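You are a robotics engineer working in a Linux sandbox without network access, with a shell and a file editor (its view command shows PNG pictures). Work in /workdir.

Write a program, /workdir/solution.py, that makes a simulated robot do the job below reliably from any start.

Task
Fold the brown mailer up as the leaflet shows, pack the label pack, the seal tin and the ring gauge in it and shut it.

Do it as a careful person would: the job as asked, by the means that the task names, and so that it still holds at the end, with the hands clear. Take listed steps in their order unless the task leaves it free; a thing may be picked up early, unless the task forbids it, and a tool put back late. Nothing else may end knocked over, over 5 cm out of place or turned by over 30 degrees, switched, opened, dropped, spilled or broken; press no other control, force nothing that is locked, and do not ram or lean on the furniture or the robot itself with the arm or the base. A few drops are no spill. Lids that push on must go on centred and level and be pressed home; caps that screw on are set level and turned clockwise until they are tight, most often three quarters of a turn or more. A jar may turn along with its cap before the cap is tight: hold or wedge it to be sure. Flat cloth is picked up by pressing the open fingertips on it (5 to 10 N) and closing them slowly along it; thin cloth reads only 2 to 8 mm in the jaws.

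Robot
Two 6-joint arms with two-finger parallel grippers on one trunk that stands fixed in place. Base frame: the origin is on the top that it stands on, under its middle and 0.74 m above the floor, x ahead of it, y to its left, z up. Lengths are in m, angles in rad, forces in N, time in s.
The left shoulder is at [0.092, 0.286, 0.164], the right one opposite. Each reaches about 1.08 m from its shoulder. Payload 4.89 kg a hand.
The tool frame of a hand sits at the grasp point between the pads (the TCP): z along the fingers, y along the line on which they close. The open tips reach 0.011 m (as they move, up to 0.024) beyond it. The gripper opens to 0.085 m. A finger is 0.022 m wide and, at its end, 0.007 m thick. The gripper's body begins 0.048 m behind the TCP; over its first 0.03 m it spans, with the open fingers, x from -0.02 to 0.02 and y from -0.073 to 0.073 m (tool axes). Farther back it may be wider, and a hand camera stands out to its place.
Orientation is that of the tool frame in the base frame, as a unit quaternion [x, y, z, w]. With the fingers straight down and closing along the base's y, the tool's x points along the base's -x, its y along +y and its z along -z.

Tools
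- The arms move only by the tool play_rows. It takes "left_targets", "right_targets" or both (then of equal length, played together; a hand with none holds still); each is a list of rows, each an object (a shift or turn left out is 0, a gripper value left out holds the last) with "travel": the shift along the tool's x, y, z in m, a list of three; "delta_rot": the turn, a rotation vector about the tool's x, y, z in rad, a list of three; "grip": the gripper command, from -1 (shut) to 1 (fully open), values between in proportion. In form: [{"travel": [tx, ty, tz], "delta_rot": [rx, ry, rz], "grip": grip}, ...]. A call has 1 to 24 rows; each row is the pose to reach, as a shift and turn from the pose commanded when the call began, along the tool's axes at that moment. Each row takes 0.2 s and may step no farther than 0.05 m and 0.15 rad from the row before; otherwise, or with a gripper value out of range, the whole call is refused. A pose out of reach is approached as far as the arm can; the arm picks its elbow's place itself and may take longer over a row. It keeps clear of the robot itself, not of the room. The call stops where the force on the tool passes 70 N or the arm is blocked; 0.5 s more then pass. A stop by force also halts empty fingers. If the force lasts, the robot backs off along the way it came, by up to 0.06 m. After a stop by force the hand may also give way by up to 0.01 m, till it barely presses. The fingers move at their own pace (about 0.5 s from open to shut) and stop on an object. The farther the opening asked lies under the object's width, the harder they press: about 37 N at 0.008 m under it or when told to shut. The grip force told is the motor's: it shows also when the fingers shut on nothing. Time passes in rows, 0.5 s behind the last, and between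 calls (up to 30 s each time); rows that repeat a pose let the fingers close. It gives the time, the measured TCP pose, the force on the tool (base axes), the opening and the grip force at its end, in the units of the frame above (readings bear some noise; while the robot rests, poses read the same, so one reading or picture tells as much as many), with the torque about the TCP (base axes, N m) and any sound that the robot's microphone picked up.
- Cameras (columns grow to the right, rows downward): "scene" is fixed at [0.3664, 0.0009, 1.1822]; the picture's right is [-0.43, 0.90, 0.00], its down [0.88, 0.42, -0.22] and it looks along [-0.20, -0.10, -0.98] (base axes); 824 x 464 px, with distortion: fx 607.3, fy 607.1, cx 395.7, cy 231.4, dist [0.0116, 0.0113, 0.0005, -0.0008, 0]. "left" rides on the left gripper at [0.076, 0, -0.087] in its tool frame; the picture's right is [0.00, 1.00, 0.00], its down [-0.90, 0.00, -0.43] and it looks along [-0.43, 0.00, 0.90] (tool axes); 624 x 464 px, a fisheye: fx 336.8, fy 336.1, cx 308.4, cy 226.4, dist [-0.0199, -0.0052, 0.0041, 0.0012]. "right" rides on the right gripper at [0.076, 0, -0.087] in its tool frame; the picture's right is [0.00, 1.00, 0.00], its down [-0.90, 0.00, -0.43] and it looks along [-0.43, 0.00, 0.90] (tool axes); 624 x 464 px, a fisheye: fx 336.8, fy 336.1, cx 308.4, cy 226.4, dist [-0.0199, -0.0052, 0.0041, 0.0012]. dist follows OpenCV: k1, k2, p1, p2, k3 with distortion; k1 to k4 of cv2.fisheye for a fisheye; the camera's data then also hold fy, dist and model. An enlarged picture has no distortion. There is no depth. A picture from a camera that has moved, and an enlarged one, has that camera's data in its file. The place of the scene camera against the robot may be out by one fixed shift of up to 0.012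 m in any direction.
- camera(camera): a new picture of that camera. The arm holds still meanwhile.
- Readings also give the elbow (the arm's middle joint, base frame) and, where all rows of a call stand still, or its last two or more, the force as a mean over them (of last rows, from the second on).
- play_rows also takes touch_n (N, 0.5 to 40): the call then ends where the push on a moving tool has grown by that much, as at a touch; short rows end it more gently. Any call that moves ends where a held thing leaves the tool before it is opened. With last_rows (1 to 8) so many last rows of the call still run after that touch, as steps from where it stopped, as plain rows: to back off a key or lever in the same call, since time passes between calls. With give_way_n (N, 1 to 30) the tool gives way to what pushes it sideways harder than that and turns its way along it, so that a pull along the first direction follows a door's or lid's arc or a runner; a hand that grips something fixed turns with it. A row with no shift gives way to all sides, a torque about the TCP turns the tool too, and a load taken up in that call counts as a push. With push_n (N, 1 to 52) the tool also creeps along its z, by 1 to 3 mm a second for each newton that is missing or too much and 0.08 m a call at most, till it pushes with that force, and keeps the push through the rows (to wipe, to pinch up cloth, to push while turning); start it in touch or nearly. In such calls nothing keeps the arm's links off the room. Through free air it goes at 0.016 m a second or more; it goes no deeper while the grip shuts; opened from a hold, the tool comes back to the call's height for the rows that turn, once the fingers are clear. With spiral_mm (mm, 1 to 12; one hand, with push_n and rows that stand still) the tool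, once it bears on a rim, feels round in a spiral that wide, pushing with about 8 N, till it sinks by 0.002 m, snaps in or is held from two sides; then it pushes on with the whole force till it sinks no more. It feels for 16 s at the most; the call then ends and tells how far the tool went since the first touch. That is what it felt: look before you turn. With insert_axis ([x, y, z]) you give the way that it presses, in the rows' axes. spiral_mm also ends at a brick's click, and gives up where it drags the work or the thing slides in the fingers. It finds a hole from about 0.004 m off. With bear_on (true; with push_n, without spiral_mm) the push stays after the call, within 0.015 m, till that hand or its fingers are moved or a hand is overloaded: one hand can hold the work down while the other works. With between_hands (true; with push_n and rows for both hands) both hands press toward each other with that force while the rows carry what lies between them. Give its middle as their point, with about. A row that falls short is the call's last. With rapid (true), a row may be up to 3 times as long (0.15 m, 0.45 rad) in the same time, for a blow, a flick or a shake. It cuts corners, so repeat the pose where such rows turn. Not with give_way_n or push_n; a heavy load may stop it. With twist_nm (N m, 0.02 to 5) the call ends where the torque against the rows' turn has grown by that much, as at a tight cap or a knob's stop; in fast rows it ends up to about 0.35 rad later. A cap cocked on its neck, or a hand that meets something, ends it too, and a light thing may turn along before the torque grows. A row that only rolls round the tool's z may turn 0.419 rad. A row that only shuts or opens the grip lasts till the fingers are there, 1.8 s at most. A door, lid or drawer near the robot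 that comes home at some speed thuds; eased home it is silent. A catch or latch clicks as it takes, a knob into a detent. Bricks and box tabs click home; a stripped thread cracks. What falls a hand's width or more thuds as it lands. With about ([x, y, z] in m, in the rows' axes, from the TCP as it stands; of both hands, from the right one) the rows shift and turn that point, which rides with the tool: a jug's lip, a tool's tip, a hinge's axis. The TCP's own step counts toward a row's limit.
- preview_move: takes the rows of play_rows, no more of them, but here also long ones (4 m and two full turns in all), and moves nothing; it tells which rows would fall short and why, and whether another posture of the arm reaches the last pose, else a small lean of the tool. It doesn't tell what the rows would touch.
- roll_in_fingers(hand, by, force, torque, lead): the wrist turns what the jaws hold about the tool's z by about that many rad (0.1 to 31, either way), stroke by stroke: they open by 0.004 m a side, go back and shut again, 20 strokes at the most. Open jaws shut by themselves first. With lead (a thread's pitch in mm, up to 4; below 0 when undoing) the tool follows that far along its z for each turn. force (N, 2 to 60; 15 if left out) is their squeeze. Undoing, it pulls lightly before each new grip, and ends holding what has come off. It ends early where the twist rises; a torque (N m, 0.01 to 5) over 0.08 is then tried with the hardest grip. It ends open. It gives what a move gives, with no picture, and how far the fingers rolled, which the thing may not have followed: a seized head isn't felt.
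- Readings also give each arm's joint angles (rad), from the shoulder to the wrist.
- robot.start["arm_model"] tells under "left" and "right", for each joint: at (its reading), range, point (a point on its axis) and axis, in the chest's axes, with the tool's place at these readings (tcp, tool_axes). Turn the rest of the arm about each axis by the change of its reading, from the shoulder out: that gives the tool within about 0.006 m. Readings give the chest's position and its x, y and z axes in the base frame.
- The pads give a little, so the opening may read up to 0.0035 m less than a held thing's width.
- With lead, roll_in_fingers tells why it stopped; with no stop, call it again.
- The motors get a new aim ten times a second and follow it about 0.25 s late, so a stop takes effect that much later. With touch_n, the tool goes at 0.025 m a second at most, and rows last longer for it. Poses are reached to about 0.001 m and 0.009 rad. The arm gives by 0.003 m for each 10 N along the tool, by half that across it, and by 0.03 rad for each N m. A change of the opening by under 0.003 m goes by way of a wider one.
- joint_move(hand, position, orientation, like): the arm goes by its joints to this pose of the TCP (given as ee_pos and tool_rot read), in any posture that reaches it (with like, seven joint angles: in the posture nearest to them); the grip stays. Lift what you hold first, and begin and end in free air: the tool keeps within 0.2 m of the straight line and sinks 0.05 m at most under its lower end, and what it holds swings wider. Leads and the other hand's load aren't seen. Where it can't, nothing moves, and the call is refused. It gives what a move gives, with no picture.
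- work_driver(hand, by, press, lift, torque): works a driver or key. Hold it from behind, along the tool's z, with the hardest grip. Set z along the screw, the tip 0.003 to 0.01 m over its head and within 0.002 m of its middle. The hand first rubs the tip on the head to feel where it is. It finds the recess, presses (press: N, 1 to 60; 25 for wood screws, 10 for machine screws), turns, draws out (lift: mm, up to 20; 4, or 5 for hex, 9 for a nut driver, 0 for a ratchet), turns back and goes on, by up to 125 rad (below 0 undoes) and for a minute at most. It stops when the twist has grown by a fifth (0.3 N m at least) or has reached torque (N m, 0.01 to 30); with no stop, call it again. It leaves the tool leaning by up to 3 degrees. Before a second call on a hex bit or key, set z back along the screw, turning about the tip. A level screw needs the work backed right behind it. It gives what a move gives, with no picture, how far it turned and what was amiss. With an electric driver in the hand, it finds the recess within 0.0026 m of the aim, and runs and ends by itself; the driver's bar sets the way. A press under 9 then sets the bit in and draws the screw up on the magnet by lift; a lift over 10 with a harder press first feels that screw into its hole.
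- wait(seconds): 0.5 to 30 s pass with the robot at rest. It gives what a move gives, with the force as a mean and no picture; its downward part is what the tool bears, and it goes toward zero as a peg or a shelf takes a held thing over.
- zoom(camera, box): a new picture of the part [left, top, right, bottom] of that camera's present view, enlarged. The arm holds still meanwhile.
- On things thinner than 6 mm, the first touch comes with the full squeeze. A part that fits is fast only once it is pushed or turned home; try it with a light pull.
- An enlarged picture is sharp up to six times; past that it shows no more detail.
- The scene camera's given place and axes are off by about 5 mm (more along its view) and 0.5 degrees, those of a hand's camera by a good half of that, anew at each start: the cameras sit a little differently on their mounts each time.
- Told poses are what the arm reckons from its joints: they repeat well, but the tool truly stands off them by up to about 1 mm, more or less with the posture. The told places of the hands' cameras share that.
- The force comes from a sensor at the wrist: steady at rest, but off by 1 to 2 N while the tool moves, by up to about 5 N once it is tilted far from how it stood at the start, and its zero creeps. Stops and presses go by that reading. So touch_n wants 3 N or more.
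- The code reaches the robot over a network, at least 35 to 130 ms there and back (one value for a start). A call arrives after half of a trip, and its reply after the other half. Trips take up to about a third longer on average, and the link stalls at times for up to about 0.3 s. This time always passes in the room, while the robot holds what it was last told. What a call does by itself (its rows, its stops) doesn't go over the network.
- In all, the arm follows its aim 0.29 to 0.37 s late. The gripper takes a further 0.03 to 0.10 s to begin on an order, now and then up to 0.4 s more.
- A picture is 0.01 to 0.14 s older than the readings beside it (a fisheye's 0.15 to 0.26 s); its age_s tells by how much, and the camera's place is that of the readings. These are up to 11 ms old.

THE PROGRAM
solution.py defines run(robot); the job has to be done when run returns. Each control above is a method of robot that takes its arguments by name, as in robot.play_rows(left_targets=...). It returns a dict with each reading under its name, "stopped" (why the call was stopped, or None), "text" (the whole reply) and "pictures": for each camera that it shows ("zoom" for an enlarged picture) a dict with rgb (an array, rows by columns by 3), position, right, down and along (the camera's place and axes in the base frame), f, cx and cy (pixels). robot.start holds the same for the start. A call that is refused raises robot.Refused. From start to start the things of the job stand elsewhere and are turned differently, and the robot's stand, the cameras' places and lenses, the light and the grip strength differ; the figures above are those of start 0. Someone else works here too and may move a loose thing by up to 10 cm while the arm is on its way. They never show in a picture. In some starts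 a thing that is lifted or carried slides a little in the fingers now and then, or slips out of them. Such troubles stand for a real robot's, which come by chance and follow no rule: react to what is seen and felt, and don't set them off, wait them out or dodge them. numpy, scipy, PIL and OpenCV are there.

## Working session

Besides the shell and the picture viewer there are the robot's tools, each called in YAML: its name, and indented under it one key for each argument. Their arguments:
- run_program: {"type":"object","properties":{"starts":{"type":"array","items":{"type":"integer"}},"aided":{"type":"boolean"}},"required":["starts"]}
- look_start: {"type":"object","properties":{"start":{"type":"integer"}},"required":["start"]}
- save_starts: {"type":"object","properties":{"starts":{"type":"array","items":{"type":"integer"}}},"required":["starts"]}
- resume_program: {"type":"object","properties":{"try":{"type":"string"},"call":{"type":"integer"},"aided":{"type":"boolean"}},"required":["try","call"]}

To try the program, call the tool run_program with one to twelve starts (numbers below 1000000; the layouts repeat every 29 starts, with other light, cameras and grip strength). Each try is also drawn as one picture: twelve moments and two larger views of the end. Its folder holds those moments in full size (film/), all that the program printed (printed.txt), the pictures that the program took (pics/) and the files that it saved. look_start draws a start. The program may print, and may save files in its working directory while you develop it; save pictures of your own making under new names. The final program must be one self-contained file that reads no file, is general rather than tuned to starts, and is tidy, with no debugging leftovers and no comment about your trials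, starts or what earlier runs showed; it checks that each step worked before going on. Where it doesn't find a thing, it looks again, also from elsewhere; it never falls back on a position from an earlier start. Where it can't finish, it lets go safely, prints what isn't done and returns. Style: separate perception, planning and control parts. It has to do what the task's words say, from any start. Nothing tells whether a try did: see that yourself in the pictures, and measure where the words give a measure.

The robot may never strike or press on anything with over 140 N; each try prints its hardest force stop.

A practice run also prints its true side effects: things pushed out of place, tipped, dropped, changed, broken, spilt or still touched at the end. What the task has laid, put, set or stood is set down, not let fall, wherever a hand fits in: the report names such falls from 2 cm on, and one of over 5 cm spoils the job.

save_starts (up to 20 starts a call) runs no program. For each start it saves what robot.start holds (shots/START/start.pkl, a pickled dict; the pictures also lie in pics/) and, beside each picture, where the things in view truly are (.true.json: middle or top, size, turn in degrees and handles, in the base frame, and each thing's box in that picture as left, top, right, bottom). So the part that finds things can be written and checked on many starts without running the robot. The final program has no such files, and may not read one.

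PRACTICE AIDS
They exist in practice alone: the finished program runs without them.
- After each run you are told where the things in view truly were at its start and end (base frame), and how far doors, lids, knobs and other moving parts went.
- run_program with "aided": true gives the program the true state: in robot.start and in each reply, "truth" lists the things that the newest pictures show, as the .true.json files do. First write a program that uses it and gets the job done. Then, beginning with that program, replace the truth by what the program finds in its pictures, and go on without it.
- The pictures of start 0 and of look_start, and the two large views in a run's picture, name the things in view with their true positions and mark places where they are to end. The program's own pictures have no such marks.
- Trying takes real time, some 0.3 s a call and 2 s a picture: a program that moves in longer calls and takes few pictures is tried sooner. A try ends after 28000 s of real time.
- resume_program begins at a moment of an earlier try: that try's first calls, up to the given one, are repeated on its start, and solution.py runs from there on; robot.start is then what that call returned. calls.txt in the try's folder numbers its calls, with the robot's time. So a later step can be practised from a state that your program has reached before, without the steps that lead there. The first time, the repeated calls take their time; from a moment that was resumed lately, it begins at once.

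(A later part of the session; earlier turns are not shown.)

```bash
cd /workdir; cat src/c_plan.py src/c2_keys.py
```

```text
# ======================================================================================
# Planning
# ======================================================================================

ROOMY = 6.0  # more slack than this is no better
# One pose of a stroke: the tool's rotations to choose from (box frame), the TCP's place and an extra
# cost for each, the opening, the creases' angles then, and the panels that the fingers may touch.
Key = namedtuple('Key', 'rotations places cost opening angles touching')


def segment_gaps(a, b, c, d):
    """Distances between the segments a-b and c-d."""
    def dot(p, q):
        return np.einsum('...i,...i', p, q)
    u, v, w = b - a, d - c, a - c
    uu, uv, vv, uw, vw = dot(u, u), dot(u, v), dot(v, v), dot(u, w), dot(v, w)
    s = np.clip((uv * vw - vv * uw) / np.maximum(uu * vv - uv * uv, 1e-6), 0, 1)
    t = np.clip((uv * s + vw) / np.maximum(vv, 1e-6), 0, 1)
    s = np.clip((uv * t - uw) / np.maximum(uu, 1e-6), 0, 1)
    return np.linalg.norm(w + s[..., None] * u - t[..., None] * v, axis=-1)


def capsule_gap(mine, theirs):
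    gaps = segment_gaps(mine[0][:, :, None], mine[1][:, :, None], theirs[0][:, None], theirs[1][:, None])
    return (gaps - mine[2][:, None] - theirs[2]).min((1, 2))


def robot_slack(world, hand, points, with_other):
    """Room to spare between an arm and the rest of the robot."""
    starts, ends, radii = mine = arm_capsules(points)
    i, j = OWN_PAIRS
    own = segment_gaps(starts[:, i], ends[:, i], starts[:, j], ends[:, j]) - radii[i] - radii[j]
    theirs = arm_capsules(arm_points(OTHER[hand], world.joints[OTHER[hand]]))
    if with_other:
        theirs = theirs[0].reshape(1, -1, 3), theirs[1].reshape(1, -1, 3), np.tile(theirs[2], len(theirs[0]))
    else:
        theirs = theirs[0][:1, :1], theirs[1][:1, :1], theirs[2][:1]
    return 0.5 * np.min([own.min(1) - 43, capsule_gap(mine, MAST) - 10, capsule_gap(mine, theirs) - 20], 0)


def room_slack(world, hand, points, opening, angles, touching):
    """Room to spare between an arm and the card, the table and the loose things."""
    spheres = np.vstack([hand_spheres(opening), world.loads.get(hand, np.zeros((0, 4)))])
    from_tip = tip_reach(opening) - spheres[:, 2]
    axes = np.stack([points['x'], points['y'], points['z']], 1)
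    wrist = [points['wrist2'], points['wrist1'], (points['wrist2'] + points['wrist3']) / 2,
             (points['wrist1'] + points['wrist2']) / 2]
    wrist += [points['wrist1'] - back * points['fore'] for back in (55, 110, 165, 220)]
    centres = np.concatenate([spheres[:, :3] @ axes + points['tcp'][:, None], np.stack(wrist, 1)], 1)
    centres = centres.astype(np.float32)
    from_tip = np.append(from_tip, [300] * len(wrist))
    reach = np.append(spheres[:, 3], [48] * len(wrist)) + np.clip(0.1 * from_tip - 4, -2, 8)
    fingers = from_tip < (75 if 'deep' in touching else 40)
    over_table = (centres[..., 0] < world.table_edge + 15 + reach) & ~(fingers & ('table' in touching))
    gaps = np.where(over_table, centres[..., 2], np.inf)
    for name, thing in world.things.items():
        length, width = SIZES[name]
        off = (centres[..., :2] - thing[:2, 3]) @ thing[:2, :2]
        beside = (np.linalg.norm(off, axis=-1) - width / 2 if length == width
                  else (abs(off) - (length / 2, width / 2)).max(-1))
        gap = np.hypot(np.maximum(beside, 0), np.maximum(centres[..., 2] - thing[2, 3] - THING_HEIGHT, 0))
        gaps = np.minimum(gaps, np.where(fingers & (name in touching), np.inf, gap))
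    if world.box is not None:
        limit = (reach + 27).astype(np.float32)
        for name, frame in panel_frames(angles).items():
            back = np.linalg.inv(world.box @ frame).astype(np.float32)
            off = abs(centres @ back[2, :3] + (back[2, 3] - np.float32(CARD / 2)))
            near = np.nonzero((off < limit) & ~(fingers & (name in touching)))
            normals, offsets = EDGES[name]
            beside = (normals @ back[:2, :3] @ centres[near].T + (normals @ back[:2, 3] - offsets)[:, None]).max(0)
            gaps[near] = np.minimum(gaps[near], np.hypot(np.maximum(beside, 0), off[near]) - CARD / 2)
    return np.minimum((gaps - reach).min(1), 25)


def slack(world, hand, joints, opening, angles=None, touching=(), with_other=True):
    """Room to spare for rows of joint angles; below 0 is too near."""
    points = arm_points(hand, joints)
    room = robot_slack(world, hand, points, with_other)
    free = room > 0
    if free.any():
        points = {name: value[free] for name, value in points.items()}
        room[free] = np.minimum(room[free], room_slack(world, hand, points, opening, angles or world.angles, touching))
    return room


def leaning(leans, rolls):
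    """Rotations of a downward tool: its wrist leans towards each (X, Y), its x axis points at each roll."""
    rotations = [turn((-y, x, 0), 1) @ turn(UP, roll) for x, y in leans for roll in rolls]
    return np.array(rotations) @ np.diag([1.0, -1, -1])


LEANS = [(x, y) for x in range(-70, 71, 10) for y in range(-70, 71, 10) if np.hypot(x, y) < 73]
ANY_WAY = leaning(LEANS, range(0, 360, 15))


def lean_cost(rotations, lean, weight):
    """Grows as the tool's axis strays from the given lean; weight is the cost at about 30 degrees."""
    return weight * 7.5 * (1 - rotations[:, :, 2] @ leaning([lean], [0])[0][:, 2])


def tip_places(rotations, point, normal, gap=0.0):
    """TCP places at which the shut fingertips stand by gap off a surface, their middle over point."""
    depth = -np.einsum('i,nij,kj->nk', normal, rotations, SHUT_TIP - (0, 0, 24)).min(1)
    return point + (depth + gap)[:, None] * normal - 24 * rotations[:, :, 2]


def plan_stroke(world, hand, keys, with_other=True):
    """The cheapest smooth chain of poses through the keys: its cost and the poses in the base frame."""
    best, last, layers = np.zeros(1), world.joints[hand][None], []
    for number, key in enumerate(keys):
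        poses = world.box @ pose(key.rotations, key.places)
        joints, room = joints_for(hand, poses)
        moves = (joints ** 2).sum(1)[:, None] + (last ** 2).sum(1) - 2 * joints @ last.T
        if layers:
            alike = poses[:, :3, :3].reshape(-1, 9) @ layers[-1][0][:, :3, :3].reshape(-1, 9).T
            steps = best + 25 * moves + 1e6 * ((moves > 1.5) | (alike < 1 + 2 * np.cos(np.radians(19))))
        else:
            steps = best + 0.3 * moves
        total = steps.min(1) + key.cost + 100 * np.clip(0.25 - room, 0, None) ** 2
        chosen = np.flatnonzero((room > 0.04) & (total < 1e5) & (key.cost < 30))
        spare = slack(world, hand, joints[chosen], key.opening, {**world.angles, **key.angles},
                      key.touching, with_other) if len(chosen) else np.zeros(0)
        chosen, spare = chosen[spare > 0], spare[spare > 0]
        if not len(chosen):
            raise Failed(f'the {hand} hand has no room at pose {number + 1} of {len(keys)}')
        best, last = total[chosen] + 0.3 * np.clip(ROOMY - spare, 0, None) ** 2, joints[chosen]
        layers.append((poses[chosen], steps[chosen].argmin(1)))
    index, chain = best.argmin(), []
    for poses, came_from in reversed(layers):
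        chain.insert(0, poses[index])
        index = came_from[index]
    return best.min(), chain


def plan_fixed(hand, key, panel, scenes, with_other=True):
    """The best of a key's poses for a hand that stays with a panel through the scenes (worlds).
    Returns its cost and its pose in each scene."""
    on_panel = np.linalg.inv(panel_frames(scenes[0].angles)[panel]) @ pose(key.rotations, key.places)
    chosen, cost, last = np.argsort(key.cost), np.array(key.cost, float), None
    for scene in scenes:
        joints, room = joints_for(hand, scene.frame(panel) @ on_panel[chosen])
        moves = ((joints - (scene.joints[hand] if last is None else last)) ** 2).sum(1)
        cost[chosen] += 100 * np.clip(0.25 - room, 0, None) ** 2 + (0.3 * moves if last is None else 0)
        usable = np.flatnonzero((room > 0.04) & ((moves < 4) | (last is None)))[:2000]
        spare = slack(scene, hand, joints[usable], key.opening, None, key.touching, with_other)
        cost[chosen[usable]] += 0.3 * np.clip(ROOMY - spare, 0, None) ** 2
        chosen, last = chosen[usable[spare > 0]], joints[usable[spare > 0]]
        if not len(chosen):
            raise Failed(f'the {hand} hand has no room at the {panel}')
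    best = chosen[cost[chosen].argmin()]
    return cost[best], [scene.frame(panel) @ on_panel[best] for scene in scenes]


def pose_costs(world, hand, poses, opening, touching=(), with_other=True):
    """For each pose, a cost that grows as room gets scarce; infinite where there is none."""
    joints, room = joints_for(hand, poses)
    spare = np.full(len(joints), -1.0)
    if (room > 0.04).any():
        spare[room > 0.04] = slack(world, hand, joints[room > 0.04], opening, None, touching, with_other)
    cost = 100 * np.clip(0.25 - room, 0, None) ** 2 + 0.3 * np.clip(ROOMY - spare, 0, None) ** 2
    return np.where(spare > 0, cost, np.inf)


def plan_travel(world, hand, goal, opening):
    """A way through free air from where the arm is to a pose: legs of (poses, slack along them)."""
    start = tool_poses(hand, world.joints[hand])[0]
    random = np.random.default_rng(0)
    stops = [start, goal]
    for end in (start, goal):
        stops += [shifted(end, UP * rise - end[:3, 2] * back)
                  for rise in (0, 25, 70, 150, 260) for back in (0, 25, 70, 150) if rise or back]
        stops += [shifted(end, random.normal(0, spread, 3) + UP * spread / 2) for spread in (25, 70) * 25]
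    for share in random.random(80):
        stop = between(start, goal, share)
        stops.append(pose(turn(random.normal(0, 1, 3), 15) @ stop[:3, :3],
                          stop[:3, 3] + random.normal((80, 0, 140), 90)))
    joints, room = joints_for(hand, np.array(stops))
    joints[0] = world.joints[hand]
    spare = slack(world, hand, joints, opening)
    usable = np.flatnonzero(((room > 0.04) & (spare > 3)) | (np.arange(len(stops)) < 2))
    joints, spare, places = joints[usable], spare[usable], np.array(stops)[usable, :3, 3]
    lengths = (np.linalg.norm(places[:, None] - places, axis=-1)
               + 120 * np.linalg.norm(joints[:, None] - joints, axis=-1))
    costs, legs = lengths + 60, {}
    for _ in range(400):
        before, route = dijkstra(costs, indices=0, return_predecessors=True)[1], [1]
        while route[0] > 0:
            route.insert(0, before[route[0]])
        if route[0] < 0:
            break
        fresh = [leg for leg in zip(route, route[1:]) if leg not in legs]
        if not fresh:
            return [legs[leg] for leg in zip(route, route[1:])]
        for i, j in fresh:
            shares = np.linspace(0, 1, int(lengths[i, j] / 6) + 2)
            along = joints[i] + shares[:, None] * (joints[j] - joints[i])
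            room = slack(world, hand, along, opening)
            # Keep well clear, except close to an end that is itself tight.
            wanted = np.minimum(min(spare[i], 8) - 0.7 + 0.06 * lengths[i, j] * shares,
                                min(spare[j], 8) - 0.7 + 0.06 * lengths[i, j] * (1 - shares))
            legs[i, j] = tool_poses(hand, along), room
            if (room < np.minimum(wanted, 8)).any():
                # Legs that pass the same spot are likely to fail too.
                spot = legs[i, j][0][room.argmin(), :3, 3]
                costs += (costs > 0) * 120 * np.exp(-(segment_gaps(places[:, None], places, spot, spot) / 35) ** 2)
                costs[i, j] = costs[j, i] = 0
    raise Failed(f'the {hand} hand finds no way')


# ---- strokes ----

TIP_CLEAR = 0.3  # a fingertip that catches a flat edge stays this far above the table


def family(crease):
    """A panel and all that hangs on it."""
    names = [crease]
    for name, panel in PANELS.items():
        if panel.parent in names:
            names.append(name)
    return tuple(names)


def push_key(world, crease, angle, spot, gap=0.0, lean=(0, 0), also=None):
    """The shut fingertips on the outer face of a flap folded to angle; spot is on the flat blank."""
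    angles = {**(also or {}), crease: angle}
    frame = panel_frames({**world.angles, **angles})[crease]
    normal = -frame[:3, 2]
    along = ANY_WAY.transpose(0, 2, 1) @ normal
    give = 2.5 * along ** 2 @ (0.4, 1.0, 0.3)
    places = tip_places(ANY_WAY, apply(frame, (*spot, 0)), normal, gap or -give)
    cost = 60 * np.clip(0.3 + along[:, 2], 0, None) ** 2 + along[:, 1] ** 2 + lean_cost(ANY_WAY, lean, 0.5)
    return Key(ANY_WAY, places, cost, 0, angles, family(crease) + (PANELS[crease].parent,))


def lift_keys(world, crease, edge, outward, folds):
    """An upright fingertip that bears on a flap's free edge and takes it up along its arc."""
    outward = np.array([*outward, 0.0]) / np.hypot(*outward)
    across = np.cross(UP, outward)[:2]
    heading = np.degrees(np.arctan2(outward[1], outward[0]))
    rotations = leaning([across * lean for lean in range(-20, 21, 5)], (heading, heading + 180))
    level = tip_places(rotations, UP * TIP_CLEAR, UP) + 11 * outward
    keys = []
    for fold in folds:
        frame = panel_frames({**world.angles, crease: fold})[crease]
        sink = np.interp(fold, (36, 60, 90), (0, 12, 18))
        point = apply(frame, (*edge, 0))
        if fold > 90:
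            point = point - frame[:3, :3] @ PANELS[crease].out * sink
        else:
            point = point - UP * sink
        keys.append(Key(rotations, level + point, lean_cost(rotations, (0, 0), 8), 0, {crease: fold},
                        family(crease) + ('table',)))
    return keys


def edge_key(world, crease, angle, edge, gap=0.0, overlap=16):
    """The side of the shut fingers against the free edge of a flap that stands off the table."""
    frame = panel_frames({**world.angles, crease: angle})[crease]
    away = PANELS[crease].out
    along = abs(ANY_WAY.transpose(0, 2, 1) @ away)
    half = np.maximum(along[:, :2] @ (11, 5.7), along[:, :2] @ (7, 12.7)) - 1.5 * along[:, 1] ** 2
    places = apply(frame, (*edge, 0)) + (half + gap)[:, None] * away - (24 - overlap) * ANY_WAY[:, :, 2]
    cost = lean_cost(ANY_WAY, 10 * away[:2], 2) + 60 * np.clip(ANY_WAY[:, :, 2] @ away, 0, None) ** 2
    return Key(ANY_WAY, places, cost, 0, {crease: angle}, family(crease))


def roll_keys(world, side):
    """The fingers raise a side wall, open, roll it over the ears and squeeze it upright.
    The leading finger pushes; the trailing one ends outside and keeps the outer wall up."""
    sign, outer = SIDES[side], f'{side} outer wall'
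    touching = family(outer) + (f'{side} front ear', f'{side} back ear')

    def key(fold, roll, along, opening, thick, beyond=0, lean=0):
        """A spot of the leading finger (thick: from its pad; beyond: from its tip) on the inner wall."""
        first = min(0.8 * roll, 90)
        angles = {outer: fold, f'{side} wall top': first, f'{side} inner wall': roll - first}
        spot = apply(panel_frames(angles)[f'{side} inner wall'], (sign * (167.1 + along), -2, 0))
        rotations = leaning([(sign * lean, y) for y in range(-25, 1, 5)], (90, 270))
        outward = rotations[:, :, 1] * np.sign(sign * rotations[:, :1, 1])
        opening = 95.5 - abs(spot[0]) if opening is None else opening
        places = (spot + (opening / 2 + thick) * outward + (beyond - tip_reach(opening)) * rotations[:, :, 2]
                  + np.outer(11 * abs(rotations[:, 2, 0]), UP) * (beyond == 0))
        return Key(rotations, places, lean_cost(rotations, (sign * lean, -5), 3), opening, angles,
                   touching + ('deep',) * (roll > 130))
    start = world.angles[outer]
    keys = [key(start, 0, 64, 0, 30, 28, 15)._replace(touching=())]
    keys += [key(fold, 0, 64, opening, 10.5, 26, lean) for fold, opening, lean in zip(
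        np.linspace(start, 90, 7), (0, 0, 0, 16, 32, 48, 64), (15, 15, 15, 10, 5, 0, 0))]
    keys += [key(90, roll, along, 64, thick) for roll, along, thick in (
        (20, 44, 10), (40, 44, 6), (65, 45, 5), (90, 47, 3), (105, 48, 0))]
    return keys + [key(90, roll, along, None, 0) for roll, along in ((120, 49), (140, 52), (160, 55), (180, 54))]


def shut_keys(world, across):
    """The open fingers astride the lid's front edge: the rear one brings the lid down, and the front one
    folds the tuck flap in, so that it enters behind the front wall."""
    def key(lid, tuck, on_lid, on_tuck=None, lean=0, opening=MAX_OPENING, gap=0):
        angles = {'lid': lid, 'tuck flap': tuck}
        frames = panel_frames({**world.angles, **angles})
        rear = apply(frames['lid'], (across, 233 - on_lid, -gap))
        span = opening * turn((1, 0, 0), -lean) @ (0, -1, 0)
        if on_tuck:
            span = apply(frames['tuck flap'], (across, 233 + on_tuck, 0)) - rear
        opening = np.linalg.norm(span)
        y, x = span / opening, np.array([1.0, 0, 0])
        rotations = np.array([turn(y, tilt) @ np.column_stack([x * flip, y * flip, np.cross(x, y)])
                              for tilt in range(-25, 26, 5) for flip in (1, -1)])
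        z = rotations[:, :, 2]
        places = rear + span / 2 - tip_reach(opening) * z - 11 * abs(z[:, :1]) * np.cross(x, y)
        return Key(rotations, places, 12 * z[:, 0] ** 2, opening, angles, ('lid', 'tuck flap'))
    start, rest = world.angles['lid'], world.angles['tuck flap']
    return ([key(start, rest, 22, lean=25, gap=9)]
            + [key(lid, rest, on_lid, lean=lean) for lid, on_lid, lean in (
                (start, 22, 25), (12, 22, 25), (24, 24, 25), (36, 30, 20), (50, 38, 12))]
            + [key(lid, tuck, 38, on_tuck) for lid, tuck, on_tuck in (
                (50, rest, 42), (50, 78, 41), (50, 94, 40), (50, 108, 38), (50, 124, 36), (57, 123, 35),
                (64, 118, 32), (68, 114, 30))]
            + [key(lid, tuck, 36, lean=lean, opening=opening) for lid, tuck, lean, opening in (
                (69, 101, -17, 50), (72, 98, -3, 66), (80, 93, 0, 70), (87, 90, 0, 70), (93, 90, 0, 70))])


# ---- holding, carrying, looking ----

def plan_hold(hand, spot, lean, scenes, with_other=False):
    """The shut fingertips on a part of the blank that lies flat."""
    flat = [name for name, frame in panel_frames(scenes[0].angles).items() if frame[2, 2] > 0.99]
    places = tip_places(ANY_WAY, np.array([*spot, CARD]), UP)
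    cost = lean_cost(ANY_WAY, lean, 3) + 30 * np.clip(0.8 + ANY_WAY[:, 2, 2], 0, None)
    return plan_fixed(hand, Key(ANY_WAY, places, cost, 0, {}, (*flat, 'table')), 'floor', scenes, with_other)[1][0]


def plan_rim_hold(hand, scenes):
    """The shut fingertips on the top of a side wall, just outside the lid's way."""
    sign = scenes[0].sign(hand)
    rotations = leaning([(sign * x, y) for x in (5, 10, 15) for y in range(-20, 21, 10)], (0, 180))
    places = (sign * 99.0, -5, 70.5) - 24 * rotations[:, :, 2]
    key = Key(rotations, places, lean_cost(rotations, (sign * 12, 0), 2), 0, {},
              family(f'{scenes[0].side(hand)} outer wall'))
    return plan_fixed(hand, key, 'floor', scenes, False)[1][0]


def plan_pinch(hand, panel, scenes, spots, with_other=True):
    """The fingers either side of the front wall or the tuck flap, from its free edge: a pose for each scene."""
    sign, frame = scenes[-1].sign(hand), panel_frames(scenes[0].angles)[panel]
    depth, crease = (-88, 'front wall') if panel == 'front wall' else (262, 'back wall')
    upright = leaning([(x, 0) for x in range(-40, 41, 10)], (0, 180))
    rotations = np.tile(frame[:3, :3] @ folded(crease, -90)[:3, :3] @ upright, (len(spots), 1, 1))
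    tips = np.repeat(apply(frame, [(sign * x, depth, CARD / 2) for x in spots]), len(upright), 0)
    cost = np.tile(lean_cost(upright, (0, 0), 1), len(spots))
    key = Key(rotations, tips - 24 * rotations[:, :, 2], cost, 20, {}, (panel,))
    return plan_fixed(hand, key, panel, scenes, with_other)[1]


Carry = namedtuple('Carry', 'cost hand pick place grasp')


def grasp_pose(name, lean, flip):
    """The tool in a thing's frame: across its width, the wrist leaning along its length."""
    rotation = leaning([(lean, 0)], (flip,))[0]
    height = 5 + 11 * abs(rotation[2, 0])
    return pose(rotation, UP * (height - 5 * rotation[2, 2]) - (tip_reach(SIZES[name][1]) - 5) * rotation[:, 2])


def above(at, rise):
    """A pose over another, drawn back a little along the tool."""
    return shifted(at, rise * UP - 0.3 * rise * at[..., :3, 2])


def pick_opening(world, name):
    return SIZES[name][1] + 12 if world.is_packed(name) else MAX_OPENING - 3


def plan_carry(world, hand, name, targets):
    """The cheapest grasp that suits both where a thing lies and one of the targets (frames for it)."""
    length, width = SIZES[name]
    lying = world.things[name] @ pose([turn(UP, yaw) for yaw in range(0, 360, 15 if length == width else 180)])
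    beneath = [other for other, at in world.things.items() if apart(at, world.things[name])[0] < 45]
    best = Carry(np.inf, hand, None, None, None)
    for lean, flip in itertools.product(range(0, 41, 5), (0, 180)):
        grasp = grasp_pose(name, lean, flip)
        picks, places = lying @ grasp, targets @ grasp
        cost = sum(pose_costs(world, hand, shifted(picks, rise * UP), pick_opening(world, name),
                              ('table', 'floor', *beneath)) for rise in (0, 45))
        if np.isfinite(cost).any():
            more = sum(pose_costs(world, hand, above(places, rise), width + 12, ('table', 'floor', *SIZES))
                       for rise in (0, 25, 55))
            swing = ((joints_for(hand, picks)[0][:, None] - joints_for(hand, places)[0]) ** 2).sum(-1)
            total = cost[:, None] + more + 0.2 * swing + lean / 20
            i, j = np.unravel_index(total.argmin(), total.shape)
            if total[i, j] < best.cost:
                best = Carry(total[i, j], hand, picks[i], places[j], grasp)
    return best


def swung_aside(hand):
    """Poses in which an idle arm points in various directions, high over the table."""
    return tool_poses(hand, np.radians([(pan, 8, 78, 86, 90, 0) for pan in (0, -25, -50, -75, -100, 20)]))


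def plan_view(world, hand, target, heading, height, distance, roll=None):
    """A pose whose camera looks at a point from about this heading (base frame), angle of height and distance.
    The point lies above the fingers in the picture; roll 0 has the picture upright."""
    views, costs = [], []
    for turned, raised, rolled in itertools.product(range(-30, 31, 10), range(-10, 21, 5), range(-180, 180, 15)):
        level = turn(UP, heading + turned) @ np.array([[0.0, 0, -1], [1, 0, 0], [0, -1, 0]])
        axes = level @ turn((1, 0, 0), -(height + raised)) @ turn(UP, rolled)
        views.append(pose(axes @ turn((1, 0, 0), -12), target - distance * axes[:, 2]))
        off = 0 if roll is None else (rolled - roll + 180) % 360 - 180
        costs.append((turned / 15) ** 2 + (raised / 8) ** 2 + (off / 40) ** 2)
    poses = np.array(views) @ np.linalg.inv(CAMERA_MOUNT)
    swing = ((joints_for(hand, poses)[0] - world.joints[hand]) ** 2).sum(1)
    costs = np.array(costs) + 0.1 * swing + 8 * (1 + poses[:, 2, 2])
    best = np.argsort(costs)[:900]
    costs = costs[best] + 3 * pose_costs(world, hand, poses[best], MAX_OPENING)
    if not np.isfinite(costs).any():
        raise Failed(f'the {hand} camera has no room')
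    return poses[best[costs.argmin()]]


# ---- where to work ----

def flat_distance(boxes, points):
    """How far points on the table are from the flat blank, at the nearest of several places of it."""
    local = np.array([apply(np.linalg.inv(box), points)[:, :2] for box in boxes])
    return np.min([(local @ normals.T - offsets).max(-1) for normals, offsets in EDGES.values()], (0, 1))


def way_through(places):
    return [between(a, b, share) for a, b in zip(places, places[1:]) for share in np.linspace(0, 1, 12)]


def in_the_way(world, places):
    """The things that the flat blank would meet if it slid through these places."""
    return [name for name in world.things if flat_distance(
        way_through(places), apply(world.things[name], thing_spheres(name)[:, :3])).min() < 22]


def plan_places(world):
    """Where to raise the lid, clear of the mast, and where to do the rest: midway between the arms and
    as far ahead as the table allows, since there the wrists have the most room."""
    x, options = min(world.table_edge - 36, 385), []
    for y in range(-40, 41, 20):
        for aside in (0, -60, 60, -90, 90, -120, 120, -150, 150):
            first, second = flat_pose(x, y + aside, 90), flat_pose(x, y, 90)
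            if flat_distance([first], np.zeros((1, 3)))[0] > 58:
                moved = in_the_way(world, [world.box, first, second])
                cost = (40 * len(moved) + abs(y) * (400 - x) / 100 + 25 * bool(aside) + 0.15 * abs(y + aside)
                        + 0.02 * apart(world.box, first)[0])
                options.append((cost, first, second))
    if not options:
        raise Failed('the table has no room for the mailer')
    return min(options, key=lambda option: option[0])[1:]


def free_spots(world, name, places):
    """Frames for a thing on the table, near it but clear of the blank's way, the arms and the other things."""
    here = world.things[name][:3, 3]
    spots = np.array([(x, y, 0.0) for x in np.arange(100, world.table_edge - 60, 20)[:18]
                      for y in range(-460, 461, 20)])
    free = flat_distance(way_through(places), spots) > SIZES[name][0] / 2 + 35
    for hand in HANDS:
        free &= np.linalg.norm((spots - SHOULDER * MIRROR[hand])[:, :2], axis=1) > 225
    for other, at in world.things.items():
        free &= (other == name) | (np.linalg.norm(spots - at[:3, 3], axis=1) > 105)
    spots = spots[free][np.argsort(np.linalg.norm(spots[free] - here, axis=1))[:4]]
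    if not len(spots):
        raise Failed(f'there is no free place for the {name}')
    return np.array([pose(turn(UP, yaw), spot) for spot in spots for yaw in range(0, 360, 30)])
```

```bash
cd /workdir; cat src/d_control.py src/z_run.py; cat src/y_dev.py
```

```text
# ======================================================================================
# Control
# ======================================================================================

ROW_TIME = 0.2


class Arms:
    """Moves the hands along poses in the base frame and keeps the world's arms up to date."""

    def __init__(self, robot, world):
        self.robot, self.world, self.reading, self.clicks = robot, world, {}, 0
        self.note(robot.start)
        self.aim = {hand: self.pose(hand) for hand in HANDS}
        self.asked = dict(world.opening)

    def note(self, reply):
        self.reading = {**{k: v for k, v in self.reading.items() if 'mean' not in k}, **reply}
        self.clicks += reply.get('text', '').count('click')
        for hand in HANDS:
            self.world.joints[hand] = np.delete(self.reading[f'{hand}_joint angles'], 2)
            self.world.opening[hand] = np.clip(1000 * self.reading[f'{hand}_grip_width'], 0, MAX_OPENING)
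        return reply

    def pose(self, hand):
        return pose(Rotation.from_quat(self.reading[f'{hand}_tool_rot']).as_matrix(),
                    1000 * np.array(self.reading[f'{hand}_ee_pos']))

    def force(self, hand):
        return np.array(self.reading.get(f'{hand}_mean force', self.reading[f'{hand}_ft_force']))

    def wait(self, seconds):
        self.note(self.robot.wait(seconds=seconds))

    def settle(self, hand):
        """Make the robot's commanded pose the known one; only in free air."""
        here = self.pose(hand)
        self.note(self.robot.joint_move(hand=hand, position=(here[:3, 3] / 1000).tolist(),
                                        orientation=Rotation.from_matrix(here[:3, :3]).as_quat().tolist(),
                                        like=list(self.reading[f'{hand}_joint angles'])))
        self.aim[hand] = here

    def play(self, hand, rows):
        """Play rows of (pose, opening). A force stop or a row that falls short is a failure; card that
        slides off the fingers ends a call too, and then the rest is played (grips are checked elsewhere)."""
        while rows:
            batch, back = rows[:24], np.linalg.inv(self.aim[hand])
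            targets = [{'travel': ((back @ frame)[:3, 3] / 1000).tolist(),
                        'delta_rot': Rotation.from_matrix((back @ frame)[:3, :3]).as_rotvec().tolist(),
                        'grip': float(np.clip(2 * opening / MAX_OPENING - 1, -1, 1))} for frame, opening in batch]
            reply = self.note(self.robot.play_rows(**{f'{hand}_targets': targets}))
            self.aim[hand], self.asked[hand] = batch[-1]
            stopped, other = reply['stopped'], OTHER[hand]
            if stopped:
                kept, self.aim = self.aim[other], {each: self.pose(each) for each in HANDS}
                row = re.search(r'row (\d+)', stopped)
                if 'held thing' not in stopped:
                    raise Failed(f'the {hand} hand was stopped: {stopped}')
                if hand in self.world.loads:
                    raise Slipped(f'a thing slipped out of the {hand} hand')
                if apart(kept, self.aim[other])[0] > 1:
                    self.move(other, [kept], 10)
                done = int(row[1]) if row else len(batch)
                rows = self.rows((self.aim[hand], batch[done - 1][1]), [batch[done - 1]], 60) + rows[done:]
            elif 'short' in reply['text'] or apart(self.pose(hand), self.aim[hand])[0] > 25:
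                self.aim[hand] = self.pose(hand)
                raise Failed(f'the {hand} arm fell short of its way')
            else:
                rows = rows[24:]

    def rows(self, start, stops, speed):
        """Rows that lead from start through the stops, all (pose, opening), at a speed in mm/s."""
        rows = []
        for (a, opening_a), (b, opening_b) in zip([start] + stops, stops):
            distance, angle = apart(a, b)
            count = int(np.ceil(max(distance / speed / ROW_TIME, angle / min(0.14, 0.003 * speed), 1e-3)))
            rows += [(between(a, b, k / count), opening_a + (opening_b - opening_a) * k / count)
                     for k in range(1, count + 1)]
        return rows

    def move(self, hand, stops, speed=60, stay=0):
        """Go through poses or (pose, opening) pairs in straight lines, then stay for some rows."""
        pairs = []
        for stop in stops:
            pairs.append(stop if isinstance(stop, tuple) else (stop, pairs[-1][1] if pairs else self.asked[hand]))
        self.play(hand, self.rows((self.aim[hand], self.asked[hand]), pairs, speed) + pairs[-1:] * stay)

    def nudge(self, hand, by, speed=60, stay=0):
        self.move(hand, [shifted(self.aim[hand], by)], speed, stay)

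    def grip(self, hand, opening):
        self.play(hand, [(self.aim[hand], opening)] * 2)

    def travel(self, hand, goal, opening=None):
        """Go through free air to a pose, slowly where there is little room."""
        now = self.world.opening[hand]
        if opening is not None and opening < now - 2:
            self.grip(hand, opening)
        legs = plan_travel(self.world, hand, goal, max(self.world.opening[hand], opening or 0))
        width = self.asked[hand] if opening is None else opening
        rows, last = [], self.aim[hand]
        for poses, spare in legs:
            for k in range(1, len(poses)):
                distance, angle = apart(last, poses[min(k + 1, len(poses) - 1)])
                share = np.clip(spare[max(0, k - 4):k + 12].min() / 22, 0.3, 1)
                if k == len(poses) - 1 or distance > 44 * share or angle > 0.135 * share ** 0.5:
                    rows += self.rows((last, width), [(poses[k], width)], 240)
                    last = poses[k]
            rows.append(rows[-1])
        self.play(hand, rows[:-1] + [(goal, width)] * 2)

    def press(self, hand, direction, newtons, unloaded, most=14):
        """Creep along a direction until the hand pushes with this force; returns the way gone, or None."""
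        gone = 0.0
        while True:
            missing = newtons + (self.force(hand) - unloaded) @ direction
            if missing < 0.15 * newtons:
                return gone
            if gone >= most:
                return None
            step = float(np.clip(missing / 2.8, 0.8, 5))
            self.nudge(hand, direction * step, speed=10, stay=2)
            gone += step

    def push(self, hand, direction, newtons, unloaded, most=14):
        gone = self.press(hand, direction, newtons, unloaded, most)
        if gone is None:
            raise Failed(f'the {hand} hand feels nothing where the card should be')
        return gone


def run(robot):
    job = Job(robot)
    steps = [('find the mailer and the things', job.survey), ('fold the mailer up', job.raise_walls)]
    steps += [(f'pack the {name}', lambda name=name, layer=layer: job.pack(name, layer))
              for layer, name in enumerate(SIZES)]
    steps += [('shut the mailer', job.close)]
    while steps:
        try:
            steps[0][1]()
        except (Failed, robot.Refused) as trouble:
            print(f'Giving up: {trouble}. Not done: ' + '; '.join(what for what, _ in steps))
            job.back_off()
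            with contextlib.suppress(Failed):
                job.let_go()
            return
        steps.pop(0)
    print('The mailer is folded, packed and shut.')

np.set_printoptions(precision=1, suppress=True, linewidth=200)
TRUTH = {}
class Spy:
    def __init__(s, robot): s.r = robot; s.start = s.see(robot.start); s.n = 0; s.Refused = robot.Refused
    def see(s, r):
        t = r.get('truth')
        if t:
            s.seen = []
            for th in (t['things'] if isinstance(t, dict) else t): TRUTH[th['name']] = th; s.seen.append(th['name'])
        return r
    def __getattr__(s, name):
        def call(**k):
            s.n += 1; r = s.see(getattr(s.r, name)(**k))
            x = [l for l in r['text'].split('\n') if not l.startswith(('left_', 'right_', 'time', 'chest', 'taken', 'left joints allow', 'right joints allow', 'pictures', 'stops so far'))]
            if any(x) and name not in ('zoom', 'camera'): print('  #', s.n, name, ' | '.join(x)[:200])
            return r
        return call
def short(n): return ''.join(w[0] for w in n.split()) if n != 'lid' else 'lid'
def true_angles(): return {n: TRUTH['brown mailer ' + n]['now'] for n in PANELS if 'brown mailer ' + n in TRUTH and 'now' in TRUTH['brown mailer ' + n]}
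class Eyes:
    def __init__(s, robot, arms, world): s.robot, s.arms, s.world = robot, arms, world
    def box(s):
        m = TRUTH['brown mailer']; s.world.box = flat_pose(m['centre'][0] * 1000, m['centre'][1] * 1000, m['yaw'])
    def angles(s): s.world.angles.update(true_angles())
    def things(s):
        for n in SIZES:
            if n in TRUTH: s.world.things[n] = pose(turn(UP, TRUTH[n]['yaw']), np.array(TRUTH[n]['centre']) * 1000 - (0, 0, 8))
LAST = {}
def log(job, tag, *more):
    a = job.arms; B = job.world.box; m = TRUTH['brown mailer']
    ch = {short(n): round(v) for n, v in true_angles().items() if abs(v - LAST.get(n, 0)) > 1.5}
    LAST.update({n: v for n, v in true_angles().items() if short(n) in ch})
    if 'brown mailer tuck flap' in a.robot.seen and tag.startswith('lift'): more += ('t',)
    if tag in ('edge', 'table', 'start'):
        h = OTHER[job.holding[0]]; more += (apply(np.linalg.inv(B) @ a.pose(h), (0, 0, 24)),)
    off = apply(np.linalg.inv(B), np.array(m['centre']) * 1000)
    F = [np.round(B[:3, :3].T @ a.force(h)).astype(int).tolist() for h in HANDS]
    print(f"{a.robot.n} {a.reading['time']:.0f}s {tag}", *more, 'F', *[str(f).replace(' ', '') for f in F], ' '.join(f'{k}={v}' for k, v in ch.items()),
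          *(('box', np.round(off).astype(int), round(m['yaw'] - yaw_of(B)), m['tilt']) if np.abs(off - (0, 0, 2)).max() > 1.6 or m['tilt'] or abs(m['yaw'] - yaw_of(B)) > 1 else ()))
Job.log = log
def snap(job, size=260, at=(0, 0, 60)):
    r = job.arms.robot
    if not hasattr(job, 'sc'): job.sc = r.start.get('pictures', {}).get('scene') or r.camera(camera='scene')['pictures']['scene']
    p = job.sc; d = apply(job.world.box, at) / 1000 - p['position']; z = d @ p['along']
    u = p['cx'] + p['f'] * (d @ p['right']) / z; v = p['cy'] + p['f'] * (d @ p['down']) / z; h = p['f'] * size / 1000 / z / 2
    r.zoom(camera='scene', box=[int(max(0, u - h * 1.77)), int(max(0, v - h)), int(min(824, u + h * 1.77)), int(min(464, v + h))])
def begin(robot, edge=400, angles=None):
    job = Job(Spy(robot)); job.world.table_edge = edge
    job.world.angles.update(angles or {}); job.eyes.box(); job.eyes.angles(); job.eyes.things()
    for h in HANDS: job.arms.settle(h)
    return job
def why(world, hand, joints, opening, angles, touching, with_other=True):
    p = arm_points(hand, joints); starts, ends, radii = mine = arm_capsules(p); i, j = OWN_PAIRS
    own = (segment_gaps(starts[:, i], ends[:, i], starts[:, j], ends[:, j]) - radii[i] - radii[j]).min(1)
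    theirs = arm_capsules(arm_points(OTHER[hand], world.joints[OTHER[hand]]))
    c = {'own': (own - 43) / 2, 'mast': (capsule_gap(mine, MAST) - 10) / 2}
    if with_other: c['other'] = (capsule_gap(mine, theirs) - 20) / 2
    global panel_frames
    keep, things, edge = panel_frames, world.things, world.table_edge
    frames = keep(angles)
    try:
        panel_frames = lambda a: {}; world.things = {}; c['table'] = room_slack(world, hand, p, opening, angles, touching); world.table_edge = -1e9
        for n, t in things.items(): world.things = {n: t}; c[n] = room_slack(world, hand, p, opening, angles, touching)
        world.things = {}
        for n in frames: panel_frames = lambda a: {n: frames[n]}; c[short(n)] = room_slack(world, hand, p, opening, angles, touching)
    finally: panel_frames, world.things, world.table_edge = keep, things, edge
    return c
def tell(world, T):
    R = world.box[:3, :3].T @ T[:3, :3]; z = -R[:, 2]; t = np.degrees(np.arccos(z[2])); d = z[:2] / max(1e-6, np.hypot(*z[:2])) * t
    x = turn((-d[1], d[0], 0), -1) @ R[:, 0]
    return '(%d,%d|%d)' % (round(d[0]), round(d[1]), round(np.degrees(np.arctan2(x[1], x[0]))))
_plan_stroke = plan_stroke
def plan_stroke(world, hand, keys, with_other=True):
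    try: c, poses = _plan_stroke(world, hand, keys, with_other)
    except Failed as e:
        if globals().get('WHY'):
            key = keys[int(str(e).split('pose ')[1].split()[0]) - 1]; T = world.box @ pose(key.rotations, key.places); q, room = joints_for(hand, T); ok = (room > 0.04) & (key.cost < 50)
            print('  why', e, key.angles, 'reachable', ok.sum())
            if ok.any():
                c = why(world, hand, q[ok], key.opening, {**world.angles, **key.angles}, key.touching, with_other); m = np.min(list(c.values()), 0)
                for i in np.argsort(-m)[:3]: print('    ', tell(world, T[ok][i]), {k: round(float(v[i]), 1) for k, v in c.items() if v[i] < 3})
        raise
    if globals().get('WHY'): print('  plan', hand, round(c, 1), ' '.join(k for k, _ in itertools.groupby(tell(world, T) for T in poses)))
    return c, poses
_plan_travel = plan_travel
def plan_travel(world, hand, goal, opening):
    try: return _plan_travel(world, hand, goal, opening)
    except Failed:
        for n, q in (('from', world.joints[hand][None]), ('to', joints_for(hand, goal)[0])):
            print('  travel', n, np.round(np.degrees(q[0])), apply(np.linalg.inv(world.box) @ tool_poses(hand, q)[0], (0, 0, 24)), {k: round(float(v[0]), 1) for k, v in why(world, hand, q, opening, world.angles, ()).items() if v[0] < 8})
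        raise
_plan_fixed = plan_fixed
def plan_fixed(hand, key, panel, scenes, with_other=True):
    try: c, poses = _plan_fixed(hand, key, panel, scenes, with_other)
    except Failed as e:
        if globals().get('WHY'):
            on = np.linalg.inv(panel_frames(scenes[0].angles)[panel]) @ pose(key.rotations, key.places)
            for n, sc in enumerate(scenes):
                T = sc.frame(panel) @ on; q, room = joints_for(hand, T); ok = (room > 0.04) & (key.cost < 50)
                if not ok.any(): print('  scene', n, 'unreachable'); continue
                w = why(sc.imagine(joints={OTHER[hand]: np.atleast_2d(sc.joints[OTHER[hand]])[-1]}), hand, q[ok], key.opening, sc.angles, key.touching, with_other); m = np.min(list(w.values()), 0); i = m.argmax()
                print('  scene', n, (m > 0).sum(), tell(sc, T[ok][i]), {k: round(float(v[i]), 1) for k, v in w.items() if v[i] < 3})
        raise
    if globals().get('WHY'): print('  fixed', hand, panel, round(c, 1), tell(scenes[0], poses[0]), np.round(apply(np.linalg.inv(scenes[0].box) @ poses[0], (0, 0, 24))))
    return c, poses
import pickle, base64
def script(robot, steps, edge=400, stop=None):
    """steps: (name, function) pairs; STATE (embedded by dev/R) resumes at one of them"""
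    fake, state = globals().get('FAKE'), globals().get('STATE')
    if state:
        state = pickle.loads(base64.b64decode(state)); job = Job(Spy(robot)); w, a = job.world, job.arms
        for k, v in state['truth'].items(): TRUTH.setdefault(k, v)
        w.box, w.angles, w.table_edge, a.aim, a.asked, job.holding = [state[k] for k in ('box', 'angles', 'edge', 'aim', 'asked', 'holding')]
        job.eyes.things(); steps = steps[[n for n, _ in steps].index(state['name']):]
        if fake:
            for h in HANDS: robot.put(h, a.aim[h]); robot.state[h + '_grip_width'] = a.asked[h] / 1000
            a.note(robot.state)
    else: job = begin(robot, edge)
    w, a = job.world, job.arms
    def look():
        if not fake: job.eyes.box(); w.angles.update({n: v for n, v in true_angles().items() if 'brown mailer ' + n in a.robot.seen}); job.eyes.things()
    job.look = look
    try:
        for name, step in steps:
            if name == stop: break
            call = a.robot.n + (state['call'] if state else 0)
            if not fake: pickle.dump(dict(name=name, call=call, box=w.box, angles=w.angles, edge=w.table_edge, aim=a.aim, asked=a.asked, holding=job.holding, truth=TRUTH), open(f'state_{name}.pkl', 'wb'))
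            print('== ', name, call); step(job)
    except Failed as e: print('FAILED', e)
    job.log('end')
_plan_carry = plan_carry
def plan_carry(world, hand, name, targets):
    try: return _plan_carry(world, hand, name, targets)
    except Failed:
        if globals().get('WHY'):
            print({short(k): round(v) for k, v in world.angles.items()})
            for lean, flip in itertools.product(range(0, 41, 10), (0, 180)):
                g = grasp_pose(name, lean, flip); lying = world.things[name] @ pose([turn(UP, yaw) for yaw in range(0, 360, 15)])
                n = np.isfinite(pose_costs(world, hand, lying @ g, 82, ('table', name), False)).sum()
                for T in targets @ g:
                    q, room = joints_for(hand, T); w = why(world, hand, q, SIZES[name][1] + 6, world.angles, ('table', 'floor', *SIZES), False)
                    print('   ', lean, flip, 'picks', n, tell(world, T), round(room[0], 2), {k: round(float(v[0]), 1) for k, v in w.items() if v[0] < 3})
        raise
```

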